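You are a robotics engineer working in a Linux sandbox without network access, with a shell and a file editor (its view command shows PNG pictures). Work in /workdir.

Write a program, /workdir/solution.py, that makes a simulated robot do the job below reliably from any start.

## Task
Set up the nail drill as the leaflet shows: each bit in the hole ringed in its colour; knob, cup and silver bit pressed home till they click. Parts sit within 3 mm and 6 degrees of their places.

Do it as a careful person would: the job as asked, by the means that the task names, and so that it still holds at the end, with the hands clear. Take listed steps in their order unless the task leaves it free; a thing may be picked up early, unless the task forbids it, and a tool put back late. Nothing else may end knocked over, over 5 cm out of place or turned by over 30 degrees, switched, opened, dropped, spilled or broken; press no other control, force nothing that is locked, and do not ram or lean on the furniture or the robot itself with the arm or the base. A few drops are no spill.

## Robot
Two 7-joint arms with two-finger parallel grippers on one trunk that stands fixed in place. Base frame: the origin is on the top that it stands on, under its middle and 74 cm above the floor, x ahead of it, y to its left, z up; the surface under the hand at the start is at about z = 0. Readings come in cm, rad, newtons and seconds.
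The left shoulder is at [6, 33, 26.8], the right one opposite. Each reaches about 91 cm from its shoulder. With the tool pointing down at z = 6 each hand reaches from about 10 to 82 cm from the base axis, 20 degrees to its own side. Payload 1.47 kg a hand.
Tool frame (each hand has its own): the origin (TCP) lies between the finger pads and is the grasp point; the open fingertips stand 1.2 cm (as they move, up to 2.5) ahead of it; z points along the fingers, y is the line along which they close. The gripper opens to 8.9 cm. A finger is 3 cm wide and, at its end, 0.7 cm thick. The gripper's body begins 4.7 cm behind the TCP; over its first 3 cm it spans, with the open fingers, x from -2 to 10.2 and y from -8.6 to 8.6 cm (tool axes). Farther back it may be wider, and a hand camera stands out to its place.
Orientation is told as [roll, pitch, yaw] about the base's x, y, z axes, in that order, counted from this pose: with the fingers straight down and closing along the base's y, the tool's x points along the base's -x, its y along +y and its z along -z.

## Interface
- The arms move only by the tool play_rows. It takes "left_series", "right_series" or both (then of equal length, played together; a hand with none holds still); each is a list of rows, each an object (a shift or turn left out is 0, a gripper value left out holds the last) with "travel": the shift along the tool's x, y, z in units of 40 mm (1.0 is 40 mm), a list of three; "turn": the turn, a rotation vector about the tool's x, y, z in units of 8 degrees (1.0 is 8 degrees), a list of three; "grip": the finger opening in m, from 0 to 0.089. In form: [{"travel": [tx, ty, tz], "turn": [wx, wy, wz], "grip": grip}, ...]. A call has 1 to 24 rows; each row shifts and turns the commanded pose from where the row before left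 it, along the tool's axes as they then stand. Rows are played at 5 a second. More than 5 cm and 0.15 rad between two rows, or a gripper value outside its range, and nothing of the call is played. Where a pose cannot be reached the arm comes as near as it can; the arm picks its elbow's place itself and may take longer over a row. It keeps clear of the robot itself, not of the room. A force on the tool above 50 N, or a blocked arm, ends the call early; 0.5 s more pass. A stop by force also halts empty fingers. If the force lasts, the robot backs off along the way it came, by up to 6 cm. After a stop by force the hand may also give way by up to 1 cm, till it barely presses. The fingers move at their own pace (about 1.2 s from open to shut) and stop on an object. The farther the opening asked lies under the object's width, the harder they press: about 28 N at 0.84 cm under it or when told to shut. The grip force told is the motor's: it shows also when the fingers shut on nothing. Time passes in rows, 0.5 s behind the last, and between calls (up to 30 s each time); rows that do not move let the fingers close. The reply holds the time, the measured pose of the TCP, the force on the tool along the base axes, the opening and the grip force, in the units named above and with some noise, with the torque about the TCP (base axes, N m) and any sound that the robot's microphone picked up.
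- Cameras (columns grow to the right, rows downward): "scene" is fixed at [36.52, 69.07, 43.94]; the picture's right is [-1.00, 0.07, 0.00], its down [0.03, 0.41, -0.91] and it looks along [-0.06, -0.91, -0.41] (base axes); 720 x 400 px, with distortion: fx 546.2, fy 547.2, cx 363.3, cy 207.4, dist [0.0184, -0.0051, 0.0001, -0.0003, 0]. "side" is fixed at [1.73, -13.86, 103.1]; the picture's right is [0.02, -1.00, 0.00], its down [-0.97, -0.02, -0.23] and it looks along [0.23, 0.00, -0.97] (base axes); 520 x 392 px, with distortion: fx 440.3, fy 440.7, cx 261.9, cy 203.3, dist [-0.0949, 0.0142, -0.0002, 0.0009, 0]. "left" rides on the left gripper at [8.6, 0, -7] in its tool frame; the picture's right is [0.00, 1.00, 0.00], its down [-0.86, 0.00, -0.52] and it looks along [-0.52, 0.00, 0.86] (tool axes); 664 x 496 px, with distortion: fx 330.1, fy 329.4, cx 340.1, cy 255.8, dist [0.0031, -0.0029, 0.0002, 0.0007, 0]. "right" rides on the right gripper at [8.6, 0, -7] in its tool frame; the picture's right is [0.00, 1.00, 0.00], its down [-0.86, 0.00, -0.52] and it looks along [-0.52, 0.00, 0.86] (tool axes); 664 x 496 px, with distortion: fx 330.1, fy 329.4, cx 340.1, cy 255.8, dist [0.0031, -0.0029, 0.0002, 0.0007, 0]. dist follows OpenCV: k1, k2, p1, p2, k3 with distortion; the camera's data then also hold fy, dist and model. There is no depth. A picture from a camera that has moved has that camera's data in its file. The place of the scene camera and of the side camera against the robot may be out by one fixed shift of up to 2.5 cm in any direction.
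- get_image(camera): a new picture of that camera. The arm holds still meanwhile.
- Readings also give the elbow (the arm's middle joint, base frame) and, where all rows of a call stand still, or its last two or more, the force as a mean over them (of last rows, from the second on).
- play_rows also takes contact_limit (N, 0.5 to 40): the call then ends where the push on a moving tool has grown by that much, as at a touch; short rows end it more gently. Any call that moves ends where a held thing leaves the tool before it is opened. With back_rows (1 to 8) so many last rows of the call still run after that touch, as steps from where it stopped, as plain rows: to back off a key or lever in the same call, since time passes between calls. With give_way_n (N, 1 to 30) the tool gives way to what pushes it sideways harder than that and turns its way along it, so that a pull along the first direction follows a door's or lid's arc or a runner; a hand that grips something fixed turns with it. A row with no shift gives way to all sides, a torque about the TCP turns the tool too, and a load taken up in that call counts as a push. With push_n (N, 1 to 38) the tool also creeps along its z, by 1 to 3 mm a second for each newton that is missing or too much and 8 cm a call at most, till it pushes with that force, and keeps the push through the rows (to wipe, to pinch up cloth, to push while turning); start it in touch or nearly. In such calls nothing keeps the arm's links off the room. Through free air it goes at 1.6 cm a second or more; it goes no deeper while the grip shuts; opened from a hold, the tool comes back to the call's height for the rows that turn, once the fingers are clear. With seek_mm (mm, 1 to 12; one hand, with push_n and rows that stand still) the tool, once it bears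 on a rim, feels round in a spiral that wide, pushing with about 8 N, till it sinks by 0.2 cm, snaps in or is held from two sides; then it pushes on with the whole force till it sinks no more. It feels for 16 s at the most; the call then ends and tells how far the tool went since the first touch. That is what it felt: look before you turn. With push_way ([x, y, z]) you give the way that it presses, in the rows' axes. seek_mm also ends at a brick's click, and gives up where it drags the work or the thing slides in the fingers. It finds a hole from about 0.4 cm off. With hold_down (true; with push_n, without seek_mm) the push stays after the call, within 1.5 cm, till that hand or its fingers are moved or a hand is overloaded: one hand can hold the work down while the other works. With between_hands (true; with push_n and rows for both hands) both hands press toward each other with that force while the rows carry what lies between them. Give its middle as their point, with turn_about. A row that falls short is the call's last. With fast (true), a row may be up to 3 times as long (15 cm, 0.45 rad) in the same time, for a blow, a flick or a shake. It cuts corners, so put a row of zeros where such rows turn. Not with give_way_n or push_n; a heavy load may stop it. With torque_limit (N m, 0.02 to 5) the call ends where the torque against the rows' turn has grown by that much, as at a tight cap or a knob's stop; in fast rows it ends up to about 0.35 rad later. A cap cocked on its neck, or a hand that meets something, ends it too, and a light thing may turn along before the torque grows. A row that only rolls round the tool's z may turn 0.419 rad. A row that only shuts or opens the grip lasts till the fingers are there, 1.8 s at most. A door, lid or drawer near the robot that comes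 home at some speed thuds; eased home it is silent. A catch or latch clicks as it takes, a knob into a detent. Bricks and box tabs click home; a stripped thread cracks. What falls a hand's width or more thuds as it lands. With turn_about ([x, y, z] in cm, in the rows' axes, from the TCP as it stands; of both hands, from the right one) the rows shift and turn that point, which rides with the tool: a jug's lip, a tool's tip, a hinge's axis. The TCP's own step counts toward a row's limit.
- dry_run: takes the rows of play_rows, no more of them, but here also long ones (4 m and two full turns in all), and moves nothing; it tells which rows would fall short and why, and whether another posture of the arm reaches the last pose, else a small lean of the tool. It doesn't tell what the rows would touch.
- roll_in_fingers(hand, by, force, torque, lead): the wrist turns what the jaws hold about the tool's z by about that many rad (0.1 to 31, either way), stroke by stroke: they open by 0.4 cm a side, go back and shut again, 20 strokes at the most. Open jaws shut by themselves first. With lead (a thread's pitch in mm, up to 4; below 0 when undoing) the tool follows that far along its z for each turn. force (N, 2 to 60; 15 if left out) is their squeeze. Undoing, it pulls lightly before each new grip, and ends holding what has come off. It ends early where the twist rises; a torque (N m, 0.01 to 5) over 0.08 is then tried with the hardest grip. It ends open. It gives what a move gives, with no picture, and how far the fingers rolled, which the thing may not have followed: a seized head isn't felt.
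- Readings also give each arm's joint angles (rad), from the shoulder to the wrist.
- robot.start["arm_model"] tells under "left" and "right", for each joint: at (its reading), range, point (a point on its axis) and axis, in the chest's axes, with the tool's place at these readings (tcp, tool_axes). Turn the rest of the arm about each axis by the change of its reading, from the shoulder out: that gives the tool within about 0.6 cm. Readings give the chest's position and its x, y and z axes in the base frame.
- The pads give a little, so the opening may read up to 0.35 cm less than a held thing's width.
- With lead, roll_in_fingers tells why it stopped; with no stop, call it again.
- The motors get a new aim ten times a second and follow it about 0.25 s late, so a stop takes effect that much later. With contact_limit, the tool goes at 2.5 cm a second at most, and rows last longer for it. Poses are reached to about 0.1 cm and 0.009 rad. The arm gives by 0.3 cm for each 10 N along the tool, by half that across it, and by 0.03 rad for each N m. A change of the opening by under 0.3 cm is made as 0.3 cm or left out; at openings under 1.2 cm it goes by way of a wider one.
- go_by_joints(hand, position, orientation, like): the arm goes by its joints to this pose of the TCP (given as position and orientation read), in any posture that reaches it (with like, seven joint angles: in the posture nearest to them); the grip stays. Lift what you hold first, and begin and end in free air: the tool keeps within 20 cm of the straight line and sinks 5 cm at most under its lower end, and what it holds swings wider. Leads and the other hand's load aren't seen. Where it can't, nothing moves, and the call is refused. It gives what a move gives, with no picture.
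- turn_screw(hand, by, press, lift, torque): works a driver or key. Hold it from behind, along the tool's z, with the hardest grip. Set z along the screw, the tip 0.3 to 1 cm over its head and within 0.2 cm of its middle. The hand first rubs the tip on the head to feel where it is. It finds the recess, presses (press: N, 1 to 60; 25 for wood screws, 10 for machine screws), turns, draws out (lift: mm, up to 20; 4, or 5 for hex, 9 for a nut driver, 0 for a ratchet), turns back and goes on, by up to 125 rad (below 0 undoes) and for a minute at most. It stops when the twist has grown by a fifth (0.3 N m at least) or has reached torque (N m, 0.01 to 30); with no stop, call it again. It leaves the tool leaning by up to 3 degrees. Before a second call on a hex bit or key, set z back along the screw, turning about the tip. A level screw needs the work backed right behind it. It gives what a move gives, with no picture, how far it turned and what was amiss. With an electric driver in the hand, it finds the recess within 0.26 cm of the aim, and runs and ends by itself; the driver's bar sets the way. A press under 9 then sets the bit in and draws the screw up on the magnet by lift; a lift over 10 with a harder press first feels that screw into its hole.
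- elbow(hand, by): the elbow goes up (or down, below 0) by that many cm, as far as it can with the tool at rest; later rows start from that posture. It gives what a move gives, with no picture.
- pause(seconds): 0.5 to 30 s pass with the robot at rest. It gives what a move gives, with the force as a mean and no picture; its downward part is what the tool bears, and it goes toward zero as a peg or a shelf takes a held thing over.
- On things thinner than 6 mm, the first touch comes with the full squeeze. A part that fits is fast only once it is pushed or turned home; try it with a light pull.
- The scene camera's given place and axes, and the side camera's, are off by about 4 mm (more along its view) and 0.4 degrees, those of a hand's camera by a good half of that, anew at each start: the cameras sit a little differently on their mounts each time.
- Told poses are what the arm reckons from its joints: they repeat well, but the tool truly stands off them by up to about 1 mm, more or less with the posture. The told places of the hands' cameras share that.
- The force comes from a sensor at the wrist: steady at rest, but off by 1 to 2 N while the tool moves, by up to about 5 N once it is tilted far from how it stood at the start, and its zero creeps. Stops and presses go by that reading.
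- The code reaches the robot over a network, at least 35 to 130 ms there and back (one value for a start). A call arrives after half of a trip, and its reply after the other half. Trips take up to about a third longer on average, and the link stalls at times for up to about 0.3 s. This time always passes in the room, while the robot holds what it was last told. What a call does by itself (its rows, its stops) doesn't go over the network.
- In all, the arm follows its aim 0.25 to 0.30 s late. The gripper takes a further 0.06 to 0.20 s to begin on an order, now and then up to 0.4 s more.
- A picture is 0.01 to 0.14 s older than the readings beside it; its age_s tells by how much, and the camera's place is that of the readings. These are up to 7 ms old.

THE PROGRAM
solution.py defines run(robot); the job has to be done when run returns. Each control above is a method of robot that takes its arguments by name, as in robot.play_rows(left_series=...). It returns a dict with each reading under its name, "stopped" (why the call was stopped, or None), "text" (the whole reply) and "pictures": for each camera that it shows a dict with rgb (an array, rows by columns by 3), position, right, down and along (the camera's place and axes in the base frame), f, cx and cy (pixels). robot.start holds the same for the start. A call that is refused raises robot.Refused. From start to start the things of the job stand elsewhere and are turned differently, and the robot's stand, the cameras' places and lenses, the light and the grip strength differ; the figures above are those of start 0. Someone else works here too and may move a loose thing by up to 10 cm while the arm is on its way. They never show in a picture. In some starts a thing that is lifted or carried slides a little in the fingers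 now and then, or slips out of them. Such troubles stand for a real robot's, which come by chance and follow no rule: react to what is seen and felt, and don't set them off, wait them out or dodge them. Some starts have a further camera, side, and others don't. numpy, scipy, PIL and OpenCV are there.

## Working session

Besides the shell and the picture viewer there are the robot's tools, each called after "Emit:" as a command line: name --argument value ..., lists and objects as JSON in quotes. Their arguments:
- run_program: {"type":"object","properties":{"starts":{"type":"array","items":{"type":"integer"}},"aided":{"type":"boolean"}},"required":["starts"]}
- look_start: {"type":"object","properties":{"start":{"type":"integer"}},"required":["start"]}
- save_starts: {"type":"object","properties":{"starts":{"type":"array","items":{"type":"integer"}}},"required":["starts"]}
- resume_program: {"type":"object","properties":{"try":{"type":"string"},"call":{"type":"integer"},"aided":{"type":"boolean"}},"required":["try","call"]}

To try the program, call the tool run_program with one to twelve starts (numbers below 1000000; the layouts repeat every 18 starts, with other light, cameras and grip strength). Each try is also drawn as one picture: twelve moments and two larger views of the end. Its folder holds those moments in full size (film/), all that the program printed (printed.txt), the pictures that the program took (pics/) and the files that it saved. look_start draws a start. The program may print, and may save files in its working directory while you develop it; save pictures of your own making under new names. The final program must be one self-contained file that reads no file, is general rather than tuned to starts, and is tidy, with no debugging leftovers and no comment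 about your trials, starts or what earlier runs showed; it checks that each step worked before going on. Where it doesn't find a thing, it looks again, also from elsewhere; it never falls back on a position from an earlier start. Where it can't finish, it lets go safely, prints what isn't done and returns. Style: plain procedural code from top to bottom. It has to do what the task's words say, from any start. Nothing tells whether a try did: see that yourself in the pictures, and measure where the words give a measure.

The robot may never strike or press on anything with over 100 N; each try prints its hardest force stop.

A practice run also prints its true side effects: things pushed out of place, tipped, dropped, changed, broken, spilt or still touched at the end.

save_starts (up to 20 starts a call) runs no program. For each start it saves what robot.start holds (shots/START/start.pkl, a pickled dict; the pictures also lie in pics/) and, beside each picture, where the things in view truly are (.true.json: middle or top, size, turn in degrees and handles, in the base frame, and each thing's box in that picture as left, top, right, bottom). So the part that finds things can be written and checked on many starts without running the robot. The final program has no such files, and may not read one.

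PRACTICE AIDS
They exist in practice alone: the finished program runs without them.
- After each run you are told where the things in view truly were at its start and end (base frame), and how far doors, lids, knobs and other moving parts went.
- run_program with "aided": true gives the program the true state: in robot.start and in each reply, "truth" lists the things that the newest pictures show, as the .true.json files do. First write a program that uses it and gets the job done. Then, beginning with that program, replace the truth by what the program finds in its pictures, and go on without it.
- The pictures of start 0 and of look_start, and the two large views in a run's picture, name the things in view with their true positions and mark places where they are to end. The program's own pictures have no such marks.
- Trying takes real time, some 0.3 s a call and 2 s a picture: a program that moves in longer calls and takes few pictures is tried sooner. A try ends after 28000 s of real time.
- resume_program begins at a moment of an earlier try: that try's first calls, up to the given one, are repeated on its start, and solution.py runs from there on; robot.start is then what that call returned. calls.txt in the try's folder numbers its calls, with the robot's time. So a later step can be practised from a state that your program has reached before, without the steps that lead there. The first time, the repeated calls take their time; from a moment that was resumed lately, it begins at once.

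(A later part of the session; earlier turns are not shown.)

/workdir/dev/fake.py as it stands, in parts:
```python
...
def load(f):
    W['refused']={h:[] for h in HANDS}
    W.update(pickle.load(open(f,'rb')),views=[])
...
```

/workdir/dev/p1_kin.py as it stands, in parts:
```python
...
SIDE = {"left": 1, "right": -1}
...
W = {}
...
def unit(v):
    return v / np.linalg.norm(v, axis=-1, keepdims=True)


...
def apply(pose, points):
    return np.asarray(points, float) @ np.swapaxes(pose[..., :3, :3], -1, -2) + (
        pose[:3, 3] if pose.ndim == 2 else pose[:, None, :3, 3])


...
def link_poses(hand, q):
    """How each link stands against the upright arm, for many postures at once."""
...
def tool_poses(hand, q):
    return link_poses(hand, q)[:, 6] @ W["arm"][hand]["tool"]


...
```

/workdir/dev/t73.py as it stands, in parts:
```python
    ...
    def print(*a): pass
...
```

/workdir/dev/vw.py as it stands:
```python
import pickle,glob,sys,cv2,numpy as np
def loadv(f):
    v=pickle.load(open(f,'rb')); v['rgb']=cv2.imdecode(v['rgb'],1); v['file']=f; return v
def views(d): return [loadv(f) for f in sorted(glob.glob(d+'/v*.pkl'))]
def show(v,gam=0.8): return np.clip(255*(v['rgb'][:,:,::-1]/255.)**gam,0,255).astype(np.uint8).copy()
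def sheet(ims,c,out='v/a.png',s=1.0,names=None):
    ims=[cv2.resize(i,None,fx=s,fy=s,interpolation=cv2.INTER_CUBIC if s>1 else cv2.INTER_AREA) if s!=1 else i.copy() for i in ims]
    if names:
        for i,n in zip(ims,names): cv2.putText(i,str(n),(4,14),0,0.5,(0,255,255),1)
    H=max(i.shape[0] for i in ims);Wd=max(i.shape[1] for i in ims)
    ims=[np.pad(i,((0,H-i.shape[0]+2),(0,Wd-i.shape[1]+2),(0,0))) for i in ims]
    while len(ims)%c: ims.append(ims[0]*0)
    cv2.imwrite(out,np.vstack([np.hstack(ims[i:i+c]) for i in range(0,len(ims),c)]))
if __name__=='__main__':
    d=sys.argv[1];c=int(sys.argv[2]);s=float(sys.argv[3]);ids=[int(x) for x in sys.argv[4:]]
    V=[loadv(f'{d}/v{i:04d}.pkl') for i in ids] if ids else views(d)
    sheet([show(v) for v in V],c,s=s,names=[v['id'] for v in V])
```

```bash
cd /workdir; cat > dev/t107.py <<'E'
exec(open('/workdir/dev/env.py').read())
M=[m for f in sorted(glob.glob('runs/041_*/moves.pkl')) for m in pickle.load(open(f,'rb'))]
np.set_printoptions(precision=2)
def feats(h,q):
    L=link_poses(h,q)[0]; a=W['arm'][h]
    P=np.array([apply(L[i],a['point'][i]) for i in range(7)]); t=tool_poses(h,q)[0]
    S=P[1]; E=P[3]; Wr=P[5]; u=unit(Wr-S); e=(E-S)-u*((E-S)@u); up=unit(Z-u*u[2])
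    F=dict(ez=E[2],ex=E[0],ey=E[1]*SIDE[h],e_w=E[2]-Wr[2],e_w7=E[2]-P[6][2],e_t=E[2]-t[2,3],swiv=unit(e)@up,eup=unit(e)[2],eupabs=e[2],wz=Wr[2],tz=t[2,3],tx=t[0,3],toolz=t[2,2],uz=u[2],wx=Wr[0],
       wrad=np.linalg.norm((Wr-S)[:2]),fwd=(Wr-S)[:2]@unit(np.array([np.cos(q[0]*a['axis'][0,2]),np.sin(q[0]*a['axis'][0,2])])))
    for i in range(7): F[f'q{i+1}']=q[i]; F[f'aq{i+1}']=abs(q[i])
    J=[]
    for i in range(7):
        ax=L[i][:3,:3]@a['axis'][i]; J.append(np.r_[np.cross(ax,t[:3,3]-P[i])/100,ax*0.3])
    F['sv']=np.linalg.svd(np.array(J))[1][-1]
    return F
D=[(np.abs(m[3]-m[2]).max(),feats(m[0],m[2]),m) for m in M if m[3] is not None]
def tree(D,depth,ind=''):
    bad=np.array([d[0]>0.25 for d in D])
    print(ind,len(D),'bad',bad.sum(),'big',sum(d[0]>0.7 for d in D))
    if depth==0 or bad.sum()<3 or bad.all(): return
    best=[]
    for k in D[0][1]:
        v=np.array([d[1][k] for d in D]); b=None
        for t in np.unique(v.round(2)):
            lo=v<t
            if lo.sum()<4 or (~lo).sum()<4: continue
            g=sum(s.sum()*bad[s].mean()*(1-bad[s].mean()) for s in (lo,~lo))
            if b is None or g<b[0]: b=(g,k,t)
        if b: best.append(b)
    best.sort(); print(ind,[(k,round(t,2),round(g,1)) for g,k,t in best[:4]])
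    g,k,t=best[0]
    print(ind,k,'<',t); tree([d for d in D if d[1][k]<t],depth-1,ind+'    ')
    print(ind,k,'>=',t); tree([d for d in D if d[1][k]>=t],depth-1,ind+'    ')
if __name__=='__main__':
    tree(D,3)
    import matplotlib; matplotlib.use('Agg'); import matplotlib.pyplot as plt
E
python dev/t107.py 2>&1 | cut -c1-200 | sed 's/np.float64//g'
```

```text
 834 bad 83 big 62
 [('q2', (-1.18), (41.4)), ('aq2', (1.17), (42.7)), ('ez', (36.09), (45.8)), ('eup', (0.15), (47.1))]
 q2 < -1.18
     88 bad 60 big 49
     [('e_t', (-2.16), (7.1)), ('e_w7', (-9.27), (10.9)), ('tz', (35.22), (12.4)), ('eup', (0.25), (12.6))]
     e_t < -2.16
         68 bad 60 big 49
         [('q7', (-1.6), (5.3)), ('aq5', (1.92), (5.7)), ('aq6', (0.16), (5.8)), ('q6', (0.16), (5.8))]
         q7 < -1.6
             10 bad 5 big 3
         q7 >= -1.6
             58 bad 55 big 46
     e_t >= -2.16
         20 bad 0 big 0
 q2 >= -1.18
     746 bad 23 big 13
     [('e_t', (-18.93), (20.1)), ('tz', (51.79), (20.6)), ('e_w7', (-9.08), (20.7)), ('ex', (-14.05), (21.2))]
     e_t < -18.93
         10 bad 5 big 3
         [('aq4', (2.13), (0.0)), ('ez', (43.74), (0.0)), ('q4', (2.13), (0.0)), ('aq3', (0.66), (0.8))]
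         aq4 < 2.13
             5 bad 0 big 0
         aq4 >= 2.13
             5 bad 5 big 3
     e_t >= -18.93
         736 bad 18 big 10
         [('e_t', (-0.93), (16.6)), ('tz', (51.79), (16.6)), ('q1', (-2.9), (16.7)), ('e_w7', (-9.08), (16.8))]
         e_t < -0.93
             121 bad 13 big 8
         e_t >= -0.93
             615 bad 5 big 2
Traceback (most recent call last):
  File "/workdir/dev/t107.py", line 36, in <module>
    import matplotlib; matplotlib.use('Agg'); import matplotlib.pyplot as plt
    ^^^^^^^^^^^^^^^^^
ModuleNotFoundError: No module named 'matplotlib'
```

```bash
cd /workdir; cmp solution.py bak/final1.py && echo same; wc -l dev/p*.py; cat dev/p3_plan.py
```

```text
same
   194 dev/p1_kin.py
   184 dev/p2_models.py
   340 dev/p3_plan.py
   121 dev/p4_cam.py
   117 dev/p5_fit.py
   427 dev/p6_find.py
   225 dev/p7_survey.py
   246 dev/p8_work.py
   581 dev/p9_job.py
    18 dev/plot.py
    63 dev/prof.py
  2516 total


# ---------------------------------------------------------------- what is in the way

def slab(pose, size, rounding=0.0):
    """A box with rounded upright edges that stands on the pose's origin."""
    half = np.array(size, float) / 2
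    return np.r_[inv(pose @ frame(half * Z))[:3].ravel(), half, rounding]


def post(foot, head, radius):
    axis = np.subtract(head, foot)
    return slab(axis_frame(foot, axis), (2 * radius, 2 * radius, np.linalg.norm(axis)), radius)


TRUNK = [post((-0.7, 0, 0), (-0.7, 0, 5.2), 5.4), post((-0.7, 0, 5), (-0.7, 0, 7), 4.2),
         slab(frame((-2.2, 0, 6.8)), (19.6, 5.6, 3.8), 0.5), post((-0.5, 0, 9), (-17, 0, 70), 2.2),
         post((-6.2, 0, 30), (-17, 0, 70), 5),
         slab(frame((-15, 0, 64)), (20, 26, 22), 3)]
TRUNK += [part for y in (-33, 33) for part in (post((6, y, 0), (6, y, 17), 4.8), post((6, y, 0), (6, y, 1.4), 6.5),
                                               slab(frame((-1, y, 0)), (6, 6, 8)))]
# The zones round the arms' columns that the robot keeps its hands out of.
KEEP_OUT = [zone for y in (-33, 33) for zone in (slab(frame((4.65, y, 3.15)), (20, 14, 6.8), 7),
                                                 post((6.7, y, 3.15), (6.7, y, 17), 6))]


def gaps(points, slabs):
    """The distance from each point to the nearest slab."""
    slabs = np.array(slabs, np.float32)
    flat = points.reshape(-1, 3).astype(np.float32)
    x, y, z = (np.abs(flat @ slabs[:, 4 * i:4 * i + 3].T + slabs[:, 4 * i + 3]) - slabs[:, 12 + i] for i in range(3))
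    x, y = x + slabs[:, 15], y + slabs[:, 15]
    side = np.sqrt(np.maximum(x, 0) ** 2 + np.maximum(y, 0) ** 2) + np.minimum(np.maximum(x, y), 0) - slabs[:, 15]
    gap = np.sqrt(np.maximum(side, 0) ** 2 + np.maximum(z, 0) ** 2) + np.minimum(np.maximum(side, z), 0)
    return gap.min(1).reshape(points.shape[:-1])


def obstacles(skip=()):
    """The trunk, the wall and the things that are known, as slabs."""
    slabs = TRUNK + KEEP_OUT + W["walls"]
    loads = [(name, W["tool"][hand] @ grip) for hand, (name, grip) in W["held"].items()]
    for name, pose in list(W["at"].items()) + loads:
        if name not in skip:
            slabs += slabs_of(name, pose)
    return slabs


def hand_slabs(tool, width):
    """A hand with its fingers and its camera, as slabs."""
    slabs = [slab(tool @ frame((0, 0, -21)), (7, 12, 16.4), 3), slab(tool @ frame((-4.4, 0, -14)), (3.8, 6, 7), 1),
             slab(tool @ frame((9, 0, -10.8)), (5, 4, 5.8), 1), slab(tool @ frame((5, 0, -11.7)), (5, 2.2, 3.2), 1)]
    for finger in finger_poses(width):
        joints = apply(tool @ finger, [(0, -4.2, 0.9), (0, -6, 2.8), (0, -7.6, 5 - 0.08 * width - 0.013 * width ** 2)])
        slabs += slabs_of("finger", tool @ finger) + [post(joints[0], joints[1], 1.4), post(joints[1], joints[2], 1.5)]
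    return slabs


def occluders(skip=()):
    """What can hide a thing from a camera."""
    return TRUNK + [one for name, pose in W["at"].items() if name not in skip for one in slabs_of(name, pose)]


def other_hand(hand):
    return HANDS[1 - HANDS.index(hand)]


FINGER_SWEEP = 2.6


def robot_balls(hand, q):
    """Centres and radii of the balls that cover an arm with its open hand."""
    links = link_poses(hand, q)
    balls = np.vstack([BODY_BALLS, [(0, y, z, FINGER_SWEEP) for y in (-5.5, 5.5) for z in (-4.5, -0.5)]])
    centres = np.concatenate([arm_balls(hand, links), apply(links[:, 6] @ W["arm"][hand]["tool"], balls[:, :3])], 1)
    return centres, np.r_[ARM_BALLS[:, 4], balls[:, 3]]


def ball_gaps(centres, radii, others, other_radii):
    apart = np.sum(centres ** 2, -1)[..., None] + np.sum(others ** 2, -1)[..., None, :]
    apart -= 2 * centres @ np.swapaxes(others, -1, -2)
    return (np.sqrt(np.maximum(apart, 0)) - radii[:, None] - other_radii).min((-1, -2))


def arm_room(hand, q, slabs, other=None):
    """The least gap of the arm's links to things, to the other arm and to its own hand."""
    centres, radii = robot_balls(hand, q)
    link = np.r_[ARM_BALLS[:, 0], np.full(len(radii) - len(ARM_BALLS), 7)]
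    moving, near, far = (link > 2) & (link < 7), link < 4, (link > 5) & (radii != FINGER_SWEEP)
    room = (np.minimum(gaps(centres[:, moving], slabs), centres[:, moving, 2]) - radii[moving]).min(1)
    room = np.minimum(room, 1.5 * ball_gaps(centres[:, far], radii[far], centres[:, near], radii[near]) - 2.3)
    others, other_radii = robot_balls(other_hand(hand), W["q"][other_hand(hand)] if other is None else other)
    return np.minimum(room, ball_gaps(centres, radii, others.reshape(-1, 3), np.tile(other_radii, len(others))) - 2)


def hand_gaps(tools, width, slabs):
    """The least gaps of the gripper's body and of the fingers at many tool poses."""
    balls = hand_balls(width)
    slabs = np.array(slabs)
    near = [gaps(tools[:, :3, 3], [one]).min() < 24 for one in slabs]
    centres = apply(tools, balls[:, :3])
    gap = np.minimum(gaps(centres, slabs[near]) if any(near) else 9, centres[..., 2] + 0.15) - balls[:, 3]
    return gap[:, :len(BODY_BALLS)].min(1), gap[:, len(BODY_BALLS):].min(1)


def free_room(hand, q, slabs):
    """The least gap of the arm, the hand and its load."""
    tools = tool_poses(hand, q)
    room = np.minimum(arm_room(hand, q, slabs) - 1, np.minimum(*hand_gaps(tools, W["width"][hand], slabs)))
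    if W["held"].get(hand):
        name, grip = W["held"][hand]
        points = apply(tools @ grip, model(name)["skin"])
        room = np.minimum(room, np.minimum(gaps(points, slabs), points[..., 2]).min(1) - 0.5)
    return room


# ---------------------------------------------------------------- planning

def hand_costs(paths, width, slabs):
    """How cramped the hand is along each path of tool poses; infinite where it does not fit."""
    high, low = paths[:, 0], paths[:, 1]
    rise = high[:, :3, 3] - low[:, :3, 3]
    tools = np.stack([high, low] + [shifted(low, step) for step in (rise / 2, 1.5 * unit(rise), 0.6 * Z)], 1)
    body, fingers = (gap.reshape(len(paths), -1) for gap in hand_gaps(tools.reshape(-1, 4, 4), width, slabs))
    start, body, fingers = np.minimum(body[:, 0], fingers[:, 0]), body.min(1), fingers.min(1)
    cost = 3 * np.sum(np.clip([1 - body / 2.5, 1 - fingers / 0.5], 0, 9) ** 2, 0) + np.clip(3 - start, 0, 3) / 2
    return np.where((body > 0.4) & (fingers > 0.05) & (start > 1.2), cost, np.inf)


def postures(hand, paths, slabs, other=None):
    """For each path of tool poses, the cost of the best posture that follows it, and that posture at its start."""
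    low, high = W["arm"][hand]["range"]
    guesses = first_guesses(hand, paths[:, -1])
    guesses = np.concatenate([guesses, np.tile(W["q"][hand], (len(paths), 1, 1))], 1)
    count = guesses.shape[1]
    q, index = guesses.reshape(-1, 7), np.arange(len(paths) * count)
    cost, refused = np.zeros(len(q)), np.reshape(W["refused"][hand], (-1, 7))
    for step in range(paths.shape[1]):
        before = q
        q, arrived = solve(hand, paths[index // count, -1 - step], q, 7 if step else 16)
        arrived &= (np.abs(q - before).max(1) < 0.9) | (step == 0)
        q, index, cost = q[arrived], index[arrived], cost[arrived]
        if not len(q):
            break
        room = arm_room(hand, q, slabs, other)
        strain = np.sum(np.clip(1 - np.minimum(q - low, high - q) / 0.4, 0, 1) ** 2, 1) * 3
        strain += np.clip(1 - room / 5, 0, 1) ** 2 * 4 + 0.25 * np.abs(q[:, 2]) + 0.15 * np.abs(q[:, 4])
        strain += np.clip(0.95 - q[:, 3], 0, 1) * 3 + np.clip(0.35 - np.abs(q[:, 5]), 0, 1) * 4
        strain += 8 * (np.linalg.norm((q[:, None] - refused)[..., :6], axis=2) < 0.4).any(1)
        fits = (room > 1.0) & (q[:, 3] > 0.5)
        q, index, cost = q[fits], index[fits], np.maximum(cost, strain)[fits]
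        if not len(q):
            break
    costs, found = np.full(len(paths) * count, np.inf), np.zeros((len(paths) * count, 7))
    costs[index] = cost + (0.2 if hand in W["held"] else 0.06) * np.linalg.norm(q - W["q"][hand], axis=1)
    found[index] = q
    best = costs.reshape(-1, count).argmin(1) + count * np.arange(len(paths))
    return costs[best], found[best]


def sweep(a, b):
    return np.linspace(a, b, 2 + int(np.abs(b - a).sum() / 0.07))


def route_aims(hand, ends, slabs, lane):
    """Postures for a search to head for: the ends, lifts from them, earlier ones, and ever wider random ones."""
    dice, count, tools = W["dice"], 300, tool_poses(hand, ends)
    lifts = np.array([[3 * Z, 7 * Z, -7 * tool[:3, 2], 16 * Z] for tool in tools]).transpose(1, 0, 2).reshape(-1, 3)
    yield from ends
    yield from solve(hand, shifted(np.tile(tools, (4, 1, 1)), lifts), np.tile(ends, (4, 1)), 8)[0]
    if not np.isfinite(lane):
        yield from np.repeat([W["park"].get(hand, ends[0])] + W["been"][hand][:-7:-1], 2, 0)
    for reach in (0.5, 0.7, 0.9, 1.2) if not np.isfinite(lane) else (0.1, 0.3, 0.6):
        share = np.clip(dice.uniform(-0.4, 1.4, (count, 1)), 0, 1)
        aims = ends[0] + share * (ends[1] - ends[0])
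        aims += dice.normal(-0.2 * np.eye(7)[1], reach, (count, 7)) * (dice.random((count, 7)) < 0.6)
        aims = np.clip(aims, *(W["arm"][hand]["range"] + [[0.15], [-0.15]]))
        if np.isfinite(lane):
            poses = tool_poses(hand, aims)
            poses[:, :3, 3] = (1 - share) * tools[0, :3, 3] + share * tools[1, :3, 3]
            poses[:, :3, 3] += dice.normal(0, lane / 2 + 2, (count, 3))
            poses[:, 2, 3] = tools[:, 2, 3].max() + lane * dice.uniform(-0.5, 0.7, count)
            aims = solve(hand, poses, aims, 8)[0]
        yield from np.repeat(aims[(free_room(hand, aims, slabs) > 3) & (aims[:, 3] > 0.6)][:50], 2, 0)


def off_lane(places, ends):
    """How far places lie above the higher end of a straight way, or well to its side."""
    way = ends[1, :2] - ends[0, :2]
    along = np.clip((places[:, :2] - ends[0, :2]) @ way / (way @ way + 1e-6), 0, 1)
    aside = np.linalg.norm(places[:, :2] - ends[0, :2] - along[:, None] * way, axis=1)
    return np.maximum(places[:, 2] - ends[:, 2].max(), (aside - 6) / 2)


def route(hand, goal):
    """Postures that lead to the goal through free air, or None; a load is carried as low and straight as can be."""
    for margin, lane in ((2.2, 3.5), (1.8, 9), (1.5, 18)) * (hand in W["held"]) + ((2.5, np.inf), (1.5, np.inf)):
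        way = find_way(hand, goal, margin, lane)
        if way is not None:
            return way
    return None


def find_way(hand, goal, margin, lane):
    """Grows a tree of free moves from either end until they meet."""
    ends, slabs = np.array([W["q"][hand], goal]), obstacles(W["held"].get(hand, ())[:1])
    end_room, end_places = free_room(hand, ends, slabs) - 0.3, tool_poses(hand, ends)[:, :3, 3]
    if end_room[1] < -0.8:
        return None
    refused = np.reshape(W["refused"][hand], (-1, 7))
    berth = np.minimum(0.6, 0.9 * np.linalg.norm(ends[:, None] - refused, axis=2).min(0))

    def advance(a, b):
        steps = sweep(a, b)
        for first in range(0, len(steps), 30):
            q = steps[first:first + 30]
            need = np.minimum(margin, (end_room + 4 * np.linalg.norm(q[:, None] - ends, axis=2)).min(1))
            shunned = (np.linalg.norm(q[:, None] - refused, axis=2) < berth).any(1)
            shunned |= off_lane(tool_poses(hand, q)[:, :3, 3], end_places) > lane
            tight = np.flatnonzero((free_room(hand, q, slabs) < need) | shunned)
            if len(tight):
                return steps[int(0.7 * max(0, first + tight[0] - 1))], False
        return b, True

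    def grow(tree, aim):
        way = min(tree, key=lambda way: np.linalg.norm((way[-1] - aim) * (1, 1, 0.8, 1, 0.5, 0.6, 0.3)))
        q, arrived = advance(way[-1], aim)
        if arrived or np.abs(q - way[-1]).max() > 0.04:
            tree.append(way + [q])
        return arrived

    trees = [[ends[0]]], [[goal]]
    for count, aim in enumerate(route_aims(hand, ends, slabs, lane)):
        one, other = trees[count % 2], trees[1 - count % 2]
        grow(one, aim)
        if grow(other, one[-1][-1]):
            way, short = trees[0][-1] + trees[1][-1][-2::-1], [0]
            while short[-1] < len(way) - 1:
                skips = (i for i in range(len(way) - 1, short[-1] + 1, -1) if advance(way[short[-1]], way[i])[1])
                short.append(next(skips, short[-1] + 1))
            return [way[i] for i in short[1:]]
    return None


# ---------------------------------------------------------------- moving

class Trouble(Exception):
    """A step did not work; its text says why."""


def note(reply):
    """Takes over the readings of a reply."""
    for hand in HANDS:
        turn = Rotation.from_euler("xyz", reply[hand + "_orientation"]).as_matrix() @ TOOL_DOWN
        W["tool"][hand] = frame(reply[hand + "_position"], turn)
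        W["q"][hand] = np.array(reply[hand + "_joint angles"])
        W["width"][hand] = float(np.clip(reply[hand + "_width"], 0, OPEN))
    heard = reply.get("text", "").partition("heard:")[2].partition("\n")[0]
    W["clicks"] += "snap" in heard or "click" in heard
    return reply


def rows_between(a, b, step):
    count = int(np.ceil(max(np.linalg.norm(b[:3, 3] - a[:3, 3]) / step,
                            np.linalg.norm(turn_between(a, b)) / min(0.13, step / 12), 1)))
    rows = []
    for i in range(count):
        change = inv(between(a, b, i / count)) @ between(a, b, (i + 1) / count)
        rows.append({"travel": (change[:3, 3] / 4).tolist(),
                     "turn": (turn_between(np.eye(4), change) / np.radians(8)).tolist()})
    return rows


def play(hand, rows, **options):
    """Plays rows until they end or something stops them."""
    for first in range(0, len(rows), 24):
        reply = note(W["robot"].play_rows(**{hand + "_series": rows[first:first + 24]}, **options))
        if reply["stopped"]:
            break
    return reply


def move(hand, *legs, **options):
    """Straight moves; each leg is a tool pose and the length of its rows. To fall short counts as a stop."""
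    rows, pose = [], W["tool"][hand]
    for goal, step in legs:
        rows += rows_between(pose, goal, step)
        pose = goal
    reply = play(hand, rows, **options)
    tool = W["tool"][hand]
    missed = np.linalg.norm(tool[:3, 3] - pose[:3, 3]) > 0.25 or np.linalg.norm(turn_between(tool, pose)) > 0.03
    if missed and "out of reach" in reply["text"] and not reply["stopped"]:
        W["refused"][hand].append(W["q"][hand])
        reply = {**play(hand, rows_between(pose, tool, 1.5)), "stopped": "out of reach"}
    return reply


def set_width(hand, width):
    return play(hand, [{"grip": float(np.clip(width, 0, OPEN)) / 100}])


def swing(hand, goal, halvings=3):
    """One move by joints, halved where the tool would stray from its straight line or the arm refuses it."""
    q = sweep(W["q"][hand], goal)
    tools = tool_poses(hand, q)
    places = tools[:, :3, 3]
    stray = np.linalg.norm(places - np.linspace(places[0], places[-1], len(q)), axis=1).max()
    if not halvings or stray < 15 and places[:, 2].min() > min(places[0, 2], places[-1, 2]) - 3:
        angles = Rotation.from_matrix(tools[-1, :3, :3] @ TOOL_DOWN).as_euler("xyz")
        try:
            reply = note(W["robot"].go_by_joints(hand=hand, position=places[-1].tolist(), orientation=angles.tolist(),
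                                                 like=goal.tolist()))
            if reply["stopped"]:
                raise Trouble(f"the {hand} arm was stopped on its way: {reply['stopped']}")
            if np.abs(W["q"][hand] - goal).max() < 0.7:
                return True
            halvings = 0
        except W["robot"].Refused:
            pass
        if not halvings:
            W["refused"][hand].append(goal)
            return False
    middle = q[np.argmax(np.minimum(np.abs(q[:, 5]), 0.4) - 3 * np.linspace(-0.5, 0.5, len(q)) ** 2)]
    return swing(hand, middle, halvings - 1) and swing(hand, goal, halvings - 1)


def travel(hand, goal):
    """Brings an arm through free air to a posture."""
    there = np.abs(tool_poses(hand, goal)[0] - W["tool"][hand])
    if np.abs(goal - W["q"][hand]).max() < 0.15 and there[:3, 3].max() < 0.25 and there[:3, :3].max() < 0.02:
        return
    for _ in range(4):
        way = route(hand, goal)
        if way is None:
            break
        W["been"][hand] += [W["q"][hand]] + way[:-1]
        if all(swing(hand, q) for q in way):
            return
        if np.abs(W["q"][hand] - goal).max() < 0.3:
            break
    raise Trouble(f"the {hand} arm has no free way")
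```

```bash
cd /workdir; cat dev/p1_kin.py; cat dev/t107.py; cat dev/env.py
```

```text
"""Sets up the nail drill station as its leaflet shows. Lengths are in cm, angles in rad.

The hands' cameras find the parts by colour and measure them by their edges. One hand brings each part over its
seat while the other watches from a second side; the part is lowered by feel, pressed home, and measured again.
"""
import cv2
import numpy as np
from scipy import ndimage
from scipy.optimize import linear_sum_assignment
from scipy.spatial.transform import Rotation

HANDS = ("left", "right")
SIDE = {"left": 1, "right": -1}
X, Y, Z = np.eye(3)
TOOL_DOWN = np.diag([-1.0, 1.0, -1.0])
OPEN = 8.9
ELBOW_RESERVE = 0.1
# All that is known about the robot and the table; begin() tells its entries.
W = {}


# ---------------------------------------------------------------- geometry

def unit(v):
    return v / np.linalg.norm(v, axis=-1, keepdims=True)


def rot(vector):
    return Rotation.from_rotvec(vector).as_matrix()


def frame(place=(0, 0, 0), turn=(0, 0, 0)):
    """A pose from a place and a rotation vector or matrix."""
    pose = np.eye(4)
    pose[:3, :3] = rot(turn) if np.ndim(turn) == 1 else turn
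    pose[:3, 3] = place
    return pose


def axis_frame(place, axis):
    """A pose whose z is the axis and whose y is level."""
    z = unit(np.asarray(axis, float))
    y = unit(np.cross(Z, z)) if abs(z[2]) < 0.999 else unit(np.cross(z, X))
    return frame(place, np.column_stack([np.cross(y, z), y, z]))


def inv(pose):
    return np.linalg.inv(pose)


def apply(pose, points):
    return np.asarray(points, float) @ np.swapaxes(pose[..., :3, :3], -1, -2) + (
        pose[:3, 3] if pose.ndim == 2 else pose[:, None, :3, 3])


def shifted(pose, shift):
    pose = pose.copy()
    pose[..., :3, 3] += shift
    return pose


def turn_between(a, b):
    return Rotation.from_matrix(b[..., :3, :3] @ np.swapaxes(a[..., :3, :3], -1, -2)).as_rotvec()


def between(a, b, share):
    return frame(a[:3, 3] + share * (b[:3, 3] - a[:3, 3]), rot(share * turn_between(a, b)) @ a[:3, :3])


def circle(radius, count=12):
    return radius * rot(np.outer(np.arange(count) * 2 * np.pi / count, Z)) @ X


def yaw_of(pose):
    return np.arctan2(pose[1, 0], pose[0, 0])


# ---------------------------------------------------------------- the arms

# Balls that cover the upright right arm: link, place from the shoulder, radius.
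ARM_BALLS = np.array([
    (1, 0, 0, -7, 5), (1, 0, 0, 0, 5), (1, 0, 4, 0, 5),
    (2, 0, 8, 0, 5), (2, 0, 8, 7, 5), (2, 0, 8, 13, 5), (2, 0, 4, 13, 5), (2, 0, 0, 14, 5),
    (3, 0, 0, 19, 4.8), (3, 2, 0, 24, 4.8), (3, 5.2, 0, 29.3, 5), (3, 5.2, -3, 29.3, 5),
    (4, 5.2, -7, 29.3, 4.8), (4, 1.5, -7, 34, 4.8), (4, -2.5, -6, 39, 4.8), (4, -2.5, -1, 40, 4.8),
    (4, -2.5, 0, 45, 4.6), (5, -2.5, 0, 50, 4.4), (5, -2.5, -4, 54, 3.8), (5, -2.5, -6.5, 59, 3.6),
    (5, -2.5, -6, 63.5, 4.2), (6, -2.5, 0, 63.5, 4.6), (6, -6.5, 0, 63.5, 4.6), (6, -10.1, 0, 61, 4.4),
    (6, -10.1, 0, 65, 4.4), (6, -10.1, 0, 69, 4.4)])
WRIST_BALL = 17  # the first of them that belongs to the wrist
# Balls that cover the gripper's body and its camera, in the tool frame.
BODY_BALLS = np.array(
    [(0, 0, -16, 4.4), (0, 1.6, -12, 4), (0, -1.6, -12, 4)]
    + [(0, y, -8, 3.2) for y in (-2.7, 0, 2.7)] + [(0, y, -6.2, 1.9) for y in (-3.6, 0, 3.6)]
    + [(-4.4, y, z, 1.9) for y in (-1, 1) for z in (-9, -12)]
    + [(8.6, 0, -7, 2.0), (9.6, 0, -8.6, 2.0), (6.5, 0, -9.5, 1.1), (4.6, 0, -10.7, 1.1)])


def fingertip(width):
    """How far the fingertips stand ahead of the TCP at an opening."""
    return np.sqrt(30.25 - (width / 2 - 0.9) ** 2) - 2.98


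def finger_poses(width):
    """The two fingers in the tool frame: the origin at the pad's tip, y along the finger and z outward."""
    return [frame((0.07, side * width / 2, fingertip(width) - 0.12), np.column_stack([-side * X, Z, side * Y]))
            for side in (-1, 1)]


def hand_balls(width):
    """Balls that cover the hand at an opening, in the tool frame; the fingers come last."""
    tip, y = fingertip(width), width / 2
    finger = [(x, y + 0.33, tip - z, 0.33) for x in (-1.25, -0.62, 0, 0.62, 1.25) for z in (0.33, 1.0, 1.8, 2.7, 3.6)]
    finger += [(x, y + 0.85, tip - z, 0.5) for x in (-0.4, 0.4) for z in (1.3, 2.2, 3.2)]
    finger += [(x, y + 1.2, tip - 4.8, 0.9) for x in (-0.7, 0.7)]
    finger += [(0, y + 2.8, tip - 6.0, 1.2), (0, 5.0 + 0.42 * width * (1 - width / 33), tip - 7.4, 1.3)]
    finger = np.array(finger)
    return np.vstack([BODY_BALLS, finger, finger * (1, -1, 1, 1)])


def link_poses(hand, q):
    """How each link stands against the upright arm, for many postures at once."""
    arm = W["arm"][hand]
    q = np.atleast_2d(q)
    step = np.tile(np.eye(4), (len(q), 7, 1, 1))
    step[..., :3, :3] += np.sin(q)[..., None, None] * arm["k"] + (1 - np.cos(q))[..., None, None] * arm["kk"]
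    step[..., :3, 3] = arm["point"] - (step[..., :3, :3] @ arm["point"][..., None])[..., 0]
    for i in range(1, 7):
        step[:, i] = step[:, i - 1] @ step[:, i]
    return step


def read_arms(start):
    """Turns the told arm model back to the upright posture."""
    W["arm"] = {}
    for hand in HANDS:
        told = start["arm_model"][hand]
        axis, point = unit(np.array(told["axis"])), np.array(told["point"]) + start["chest position"]
        tool = frame(np.add(told["tcp"], start["chest position"]),
                     Rotation.from_matrix(np.transpose(told["tool_axes"])).as_matrix())
        for i in range(7):
            back = frame(point[i]) @ frame(turn=-told["at"][i] * axis[i]) @ frame(-point[i])
            axis[i + 1:], point[i + 1:] = axis[i + 1:] @ back[:3, :3].T, apply(back, point[i + 1:])
            tool = back @ tool
        k = np.array([np.cross(np.eye(3), a) for a in axis])
        W["arm"][hand] = dict(axis=axis, point=point, tool=tool, k=k, kk=k @ k, range=np.array(told["range"]).T)
        W["arm"][hand]["range"][1, 3] -= ELBOW_RESERVE


def tool_poses(hand, q):
    return link_poses(hand, q)[:, 6] @ W["arm"][hand]["tool"]


def arm_balls(hand, links):
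    arm = W["arm"][hand]
    centres = np.c_[ARM_BALLS[:, 1:4] * (1, arm["axis"][0, 2], 1) + arm["point"][0], np.ones(len(ARM_BALLS))]
    return (links[:, ARM_BALLS[:, 0].astype(int) - 1] @ centres[..., None])[..., :3, 0]


def solve(hand, goals, q, rounds):
    """Damped least squares from postures q to tool poses; tells which of them arrived."""
    arm = W["arm"][hand]
    low, high = arm["range"] + [[0.06], [-0.06]]
    for step in range(rounds + 1):
        links = link_poses(hand, q)
        tool = links[:, 6] @ arm["tool"]
        miss = np.c_[goals[..., :3, 3] - tool[:, :3, 3], 20 * turn_between(tool, goals)]
        if step == rounds:
            return q, np.abs(miss).max(1) < 0.1
        axes = (links[..., :3, :3] @ arm["axis"][..., None])[..., 0]
        points = (links[..., :3, :3] @ arm["point"][..., None])[..., 0] + links[..., :3, 3]
        effect = np.concatenate([np.cross(axes, tool[:, None, :3, 3] - points), 20 * axes], 2)
        effect *= np.clip(np.minimum(q - low, high - q) / 0.3, 0.3, 1)[..., None]
        change = (effect @ np.linalg.solve(effect.transpose(0, 2, 1) @ effect + 2 * np.eye(6), miss[..., None]))[..., 0]
        change *= np.clip(np.minimum(q - low, high - q) / 0.3, 0.3, 1)
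        q = np.clip(q + change / np.maximum(1, np.abs(change).max(1, keepdims=True) / 0.6), low, high)


def first_guesses(hand, goals):
    """For each tool pose, postures with the elbow upright or leaning and the wrist either way round."""
    arm = W["arm"][hand]
    wrist = goals[:, :3, 3] - 25 * goals[:, :3, 2] - arm["point"][0]
    heading = np.arctan2(wrist[:, 1], wrist[:, 0]) * arm["axis"][0, 2]
    stretch = np.clip(np.linalg.norm(wrist, axis=1) / 64, 0.2, 0.98)
    bend = 2 * np.arccos(stretch) + 0.3
    lift = np.pi / 2 - np.arcsin(unit(wrist)[:, 2]) - np.arccos(stretch)
    guesses = []
    for lean, flip in ((0, 0), (0.8, 0), (-0.8, 0), (0, 1.7), (0, -1.7), (0.8, -1.7), (-0.8, 1.7)):
        q = np.zeros((len(goals), 7))
        q[:, 0], q[:, 1], q[:, 2], q[:, 3], q[:, 4] = heading - lean, lift, lean, bend, flip
        q[:, 5] = np.pi - bend - lift
        rest = turn_between(tool_poses(hand, q), goals)
        q[:, 6] = np.sum(rest * goals[:, :3, 2], 1) * arm["axis"][6, 2]
        guesses.append(np.clip(q, *(arm["range"] + [[0.2], [-0.2]])))
    return np.stack(guesses, 1)
exec(open('/workdir/dev/env.py').read())
M=[m for f in sorted(glob.glob('runs/041_*/moves.pkl')) for m in pickle.load(open(f,'rb'))]
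np.set_printoptions(precision=2)
def feats(h,q):
    L=link_poses(h,q)[0]; a=W['arm'][h]
    P=np.array([apply(L[i],a['point'][i]) for i in range(7)]); t=tool_poses(h,q)[0]
    S=P[1]; E=P[3]; Wr=P[5]; u=unit(Wr-S); e=(E-S)-u*((E-S)@u); up=unit(Z-u*u[2])
    F=dict(ez=E[2],ex=E[0],ey=E[1]*SIDE[h],e_w=E[2]-Wr[2],e_w7=E[2]-P[6][2],e_t=E[2]-t[2,3],swiv=unit(e)@up,eup=unit(e)[2],eupabs=e[2],wz=Wr[2],tz=t[2,3],tx=t[0,3],toolz=t[2,2],uz=u[2],wx=Wr[0],
       wrad=np.linalg.norm((Wr-S)[:2]),fwd=(Wr-S)[:2]@unit(np.array([np.cos(q[0]*a['axis'][0,2]),np.sin(q[0]*a['axis'][0,2])])))
    for i in range(7): F[f'q{i+1}']=q[i]; F[f'aq{i+1}']=abs(q[i])
    J=[]
    for i in range(7):
        ax=L[i][:3,:3]@a['axis'][i]; J.append(np.r_[np.cross(ax,t[:3,3]-P[i])/100,ax*0.3])
    F['sv']=np.linalg.svd(np.array(J))[1][-1]
    return F
D=[(np.abs(m[3]-m[2]).max(),feats(m[0],m[2]),m) for m in M if m[3] is not None]
def tree(D,depth,ind=''):
    bad=np.array([d[0]>0.25 for d in D])
    print(ind,len(D),'bad',bad.sum(),'big',sum(d[0]>0.7 for d in D))
    if depth==0 or bad.sum()<3 or bad.all(): return
    best=[]
    for k in D[0][1]:
        v=np.array([d[1][k] for d in D]); b=None
        for t in np.unique(v.round(2)):
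            lo=v<t
            if lo.sum()<4 or (~lo).sum()<4: continue
            g=sum(s.sum()*bad[s].mean()*(1-bad[s].mean()) for s in (lo,~lo))
            if b is None or g<b[0]: b=(g,k,t)
        if b: best.append(b)
    best.sort(); print(ind,[(k,round(t,2),round(g,1)) for g,k,t in best[:4]])
    g,k,t=best[0]
    print(ind,k,'<',t); tree([d for d in D if d[1][k]<t],depth-1,ind+'    ')
    print(ind,k,'>=',t); tree([d for d in D if d[1][k]>=t],depth-1,ind+'    ')
if __name__=='__main__':
    tree(D,3)
    import matplotlib; matplotlib.use('Agg'); import matplotlib.pyplot as plt
import sys,os,pickle,glob,time,json
sys.path.insert(0,'/workdir/dev')
for _f in sorted(glob.glob('/workdir/'+os.environ.get('SRC','dev')+'/p[0-9]_*.py')): exec(compile(open(_f).read(),_f,'exec'))
from vw import *
np.set_printoptions(precision=3,suppress=True,linewidth=180)
class _R: Refused=KeyboardInterrupt
def setup(layout=0):
    r=_R(); r.start=pickle.load(open(f'/workdir/shots/{layout%18}/start.pkl','rb')); begin(r)
setup(0)
def oldview(f,hand,width=8.87):
    p=pickle.load(open(f,'rb')); cam=told_camera(p)
    return prepare(dict(hand=hand,rgb=p['rgb'],tool=cam@inv(W['told mount'][hand]),camera=cam,focal=np.array([p['f'],p['fy']]),centre=np.array([p['cx'],p['cy']]),dist=p['dist'],width=width,id=os.path.basename(f)[:-4]))
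_prep=prepare
def prepare(v):
    if 'other hand' not in v:
        o=other_hand(v['hand']);v['other hand']=hand_slabs(tool_poses(o,v['q'][o])[0],8.9) if 'q' in v else []
    return _prep(v)
def log(*a):
    if os.environ.get("V"): print(*a)
def lv(d,i): return prepare(loadv(f'{d}/v{i:04d}.pkl'))
def overlay(v,items,centre=None,h=None,size=440,others=(),gam=0.7,found=False):
    """items: list of (name, pose)"""
    P=[(n,p,contours(v,n,p,others)) for n,p in items]
    if centre is None:
        n,p=items[0]; u=project(v,apply(p,model(n)['skin'])); centre=(u.min(0)+u.max(0))/2
        if h is None: h=max(14,(u.max(0)-u.min(0)).max()*0.62)
    s=size/(2*h)
    M=np.array([[s,0,size/2-s*centre[0]],[0,s,size/2-s*centre[1]]])
    im=cv2.warpAffine(show(v,gam),M,(size,size),flags=cv2.INTER_CUBIC)
    for n,p,(loc,st) in P:
        if not len(loc): continue
        a=project(v,apply(p,loc-st*0.22))@M[:,:2].T+M[:,2]; b=project(v,apply(p,loc+st*0.22))@M[:,:2].T+M[:,2]
        for x,y in zip(a,b): cv2.line(im,tuple(int(t*16) for t in x),tuple(int(t*16) for t in y),(0,255,0),1,cv2.LINE_AA,4)
    return im
def pp(p): return f"{p[:3,3].round(2)} z{p[:3,2].round(3)} yaw{np.degrees(yaw_of(p)):.1f}"
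TN={'nail drill base':'base','bit block':'block','green bullet bit':'green bit','yellow barrel bit':'yellow bit','blue ball bit':'blue bit','red drum bit':'red bit','wire brush':'brush','orange sanding sleeve':'orange sleeve','purple sanding sleeve':'purple sleeve','clear hood':'hood','drill handpiece':'handpiece','speed knob':'knob','charging cup':'cup','bit strip':'rack','pink cone bit':'pink bit','white flame bit':'white bit','handpiece rest':'rest','silver carbide bit':'silver bit','nail drill leaflet':'leaflet'}
def true_pose(x):
    n=TN[x['name']]; R=rot(Z*np.radians(x['yaw']))@rot(X*np.radians(x['tilt'] if x['tilt']>10 else 0))
    if n=='leaflet': return n,frame(x['centre'],R)@frame((0,-x['size'][1]/2,-x['size'][2]/2))
    p=frame(x['centre'],R)@frame((0,0,-x['size'][2]/2))
    if x['tilt']==0 and x['foot_top_z'][0]==0: p[2,3]=0
    return n,p
def truth_of(V):
    T={}
    for v in V:
        for x in v.get('truth') or []:
            if x['name'] not in TN: print('unknown',x);continue
            n,p=true_pose(x)
            if 'sleeve' in n:
                k=[m for m in T if m.startswith(n) and np.linalg.norm(T[m][:3,3]-p[:3,3])<1]
                n=k[0] if k else n+' '+str(1+sum(m.startswith(n) for m in T))
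            T.setdefault(n,p)
    return T
```

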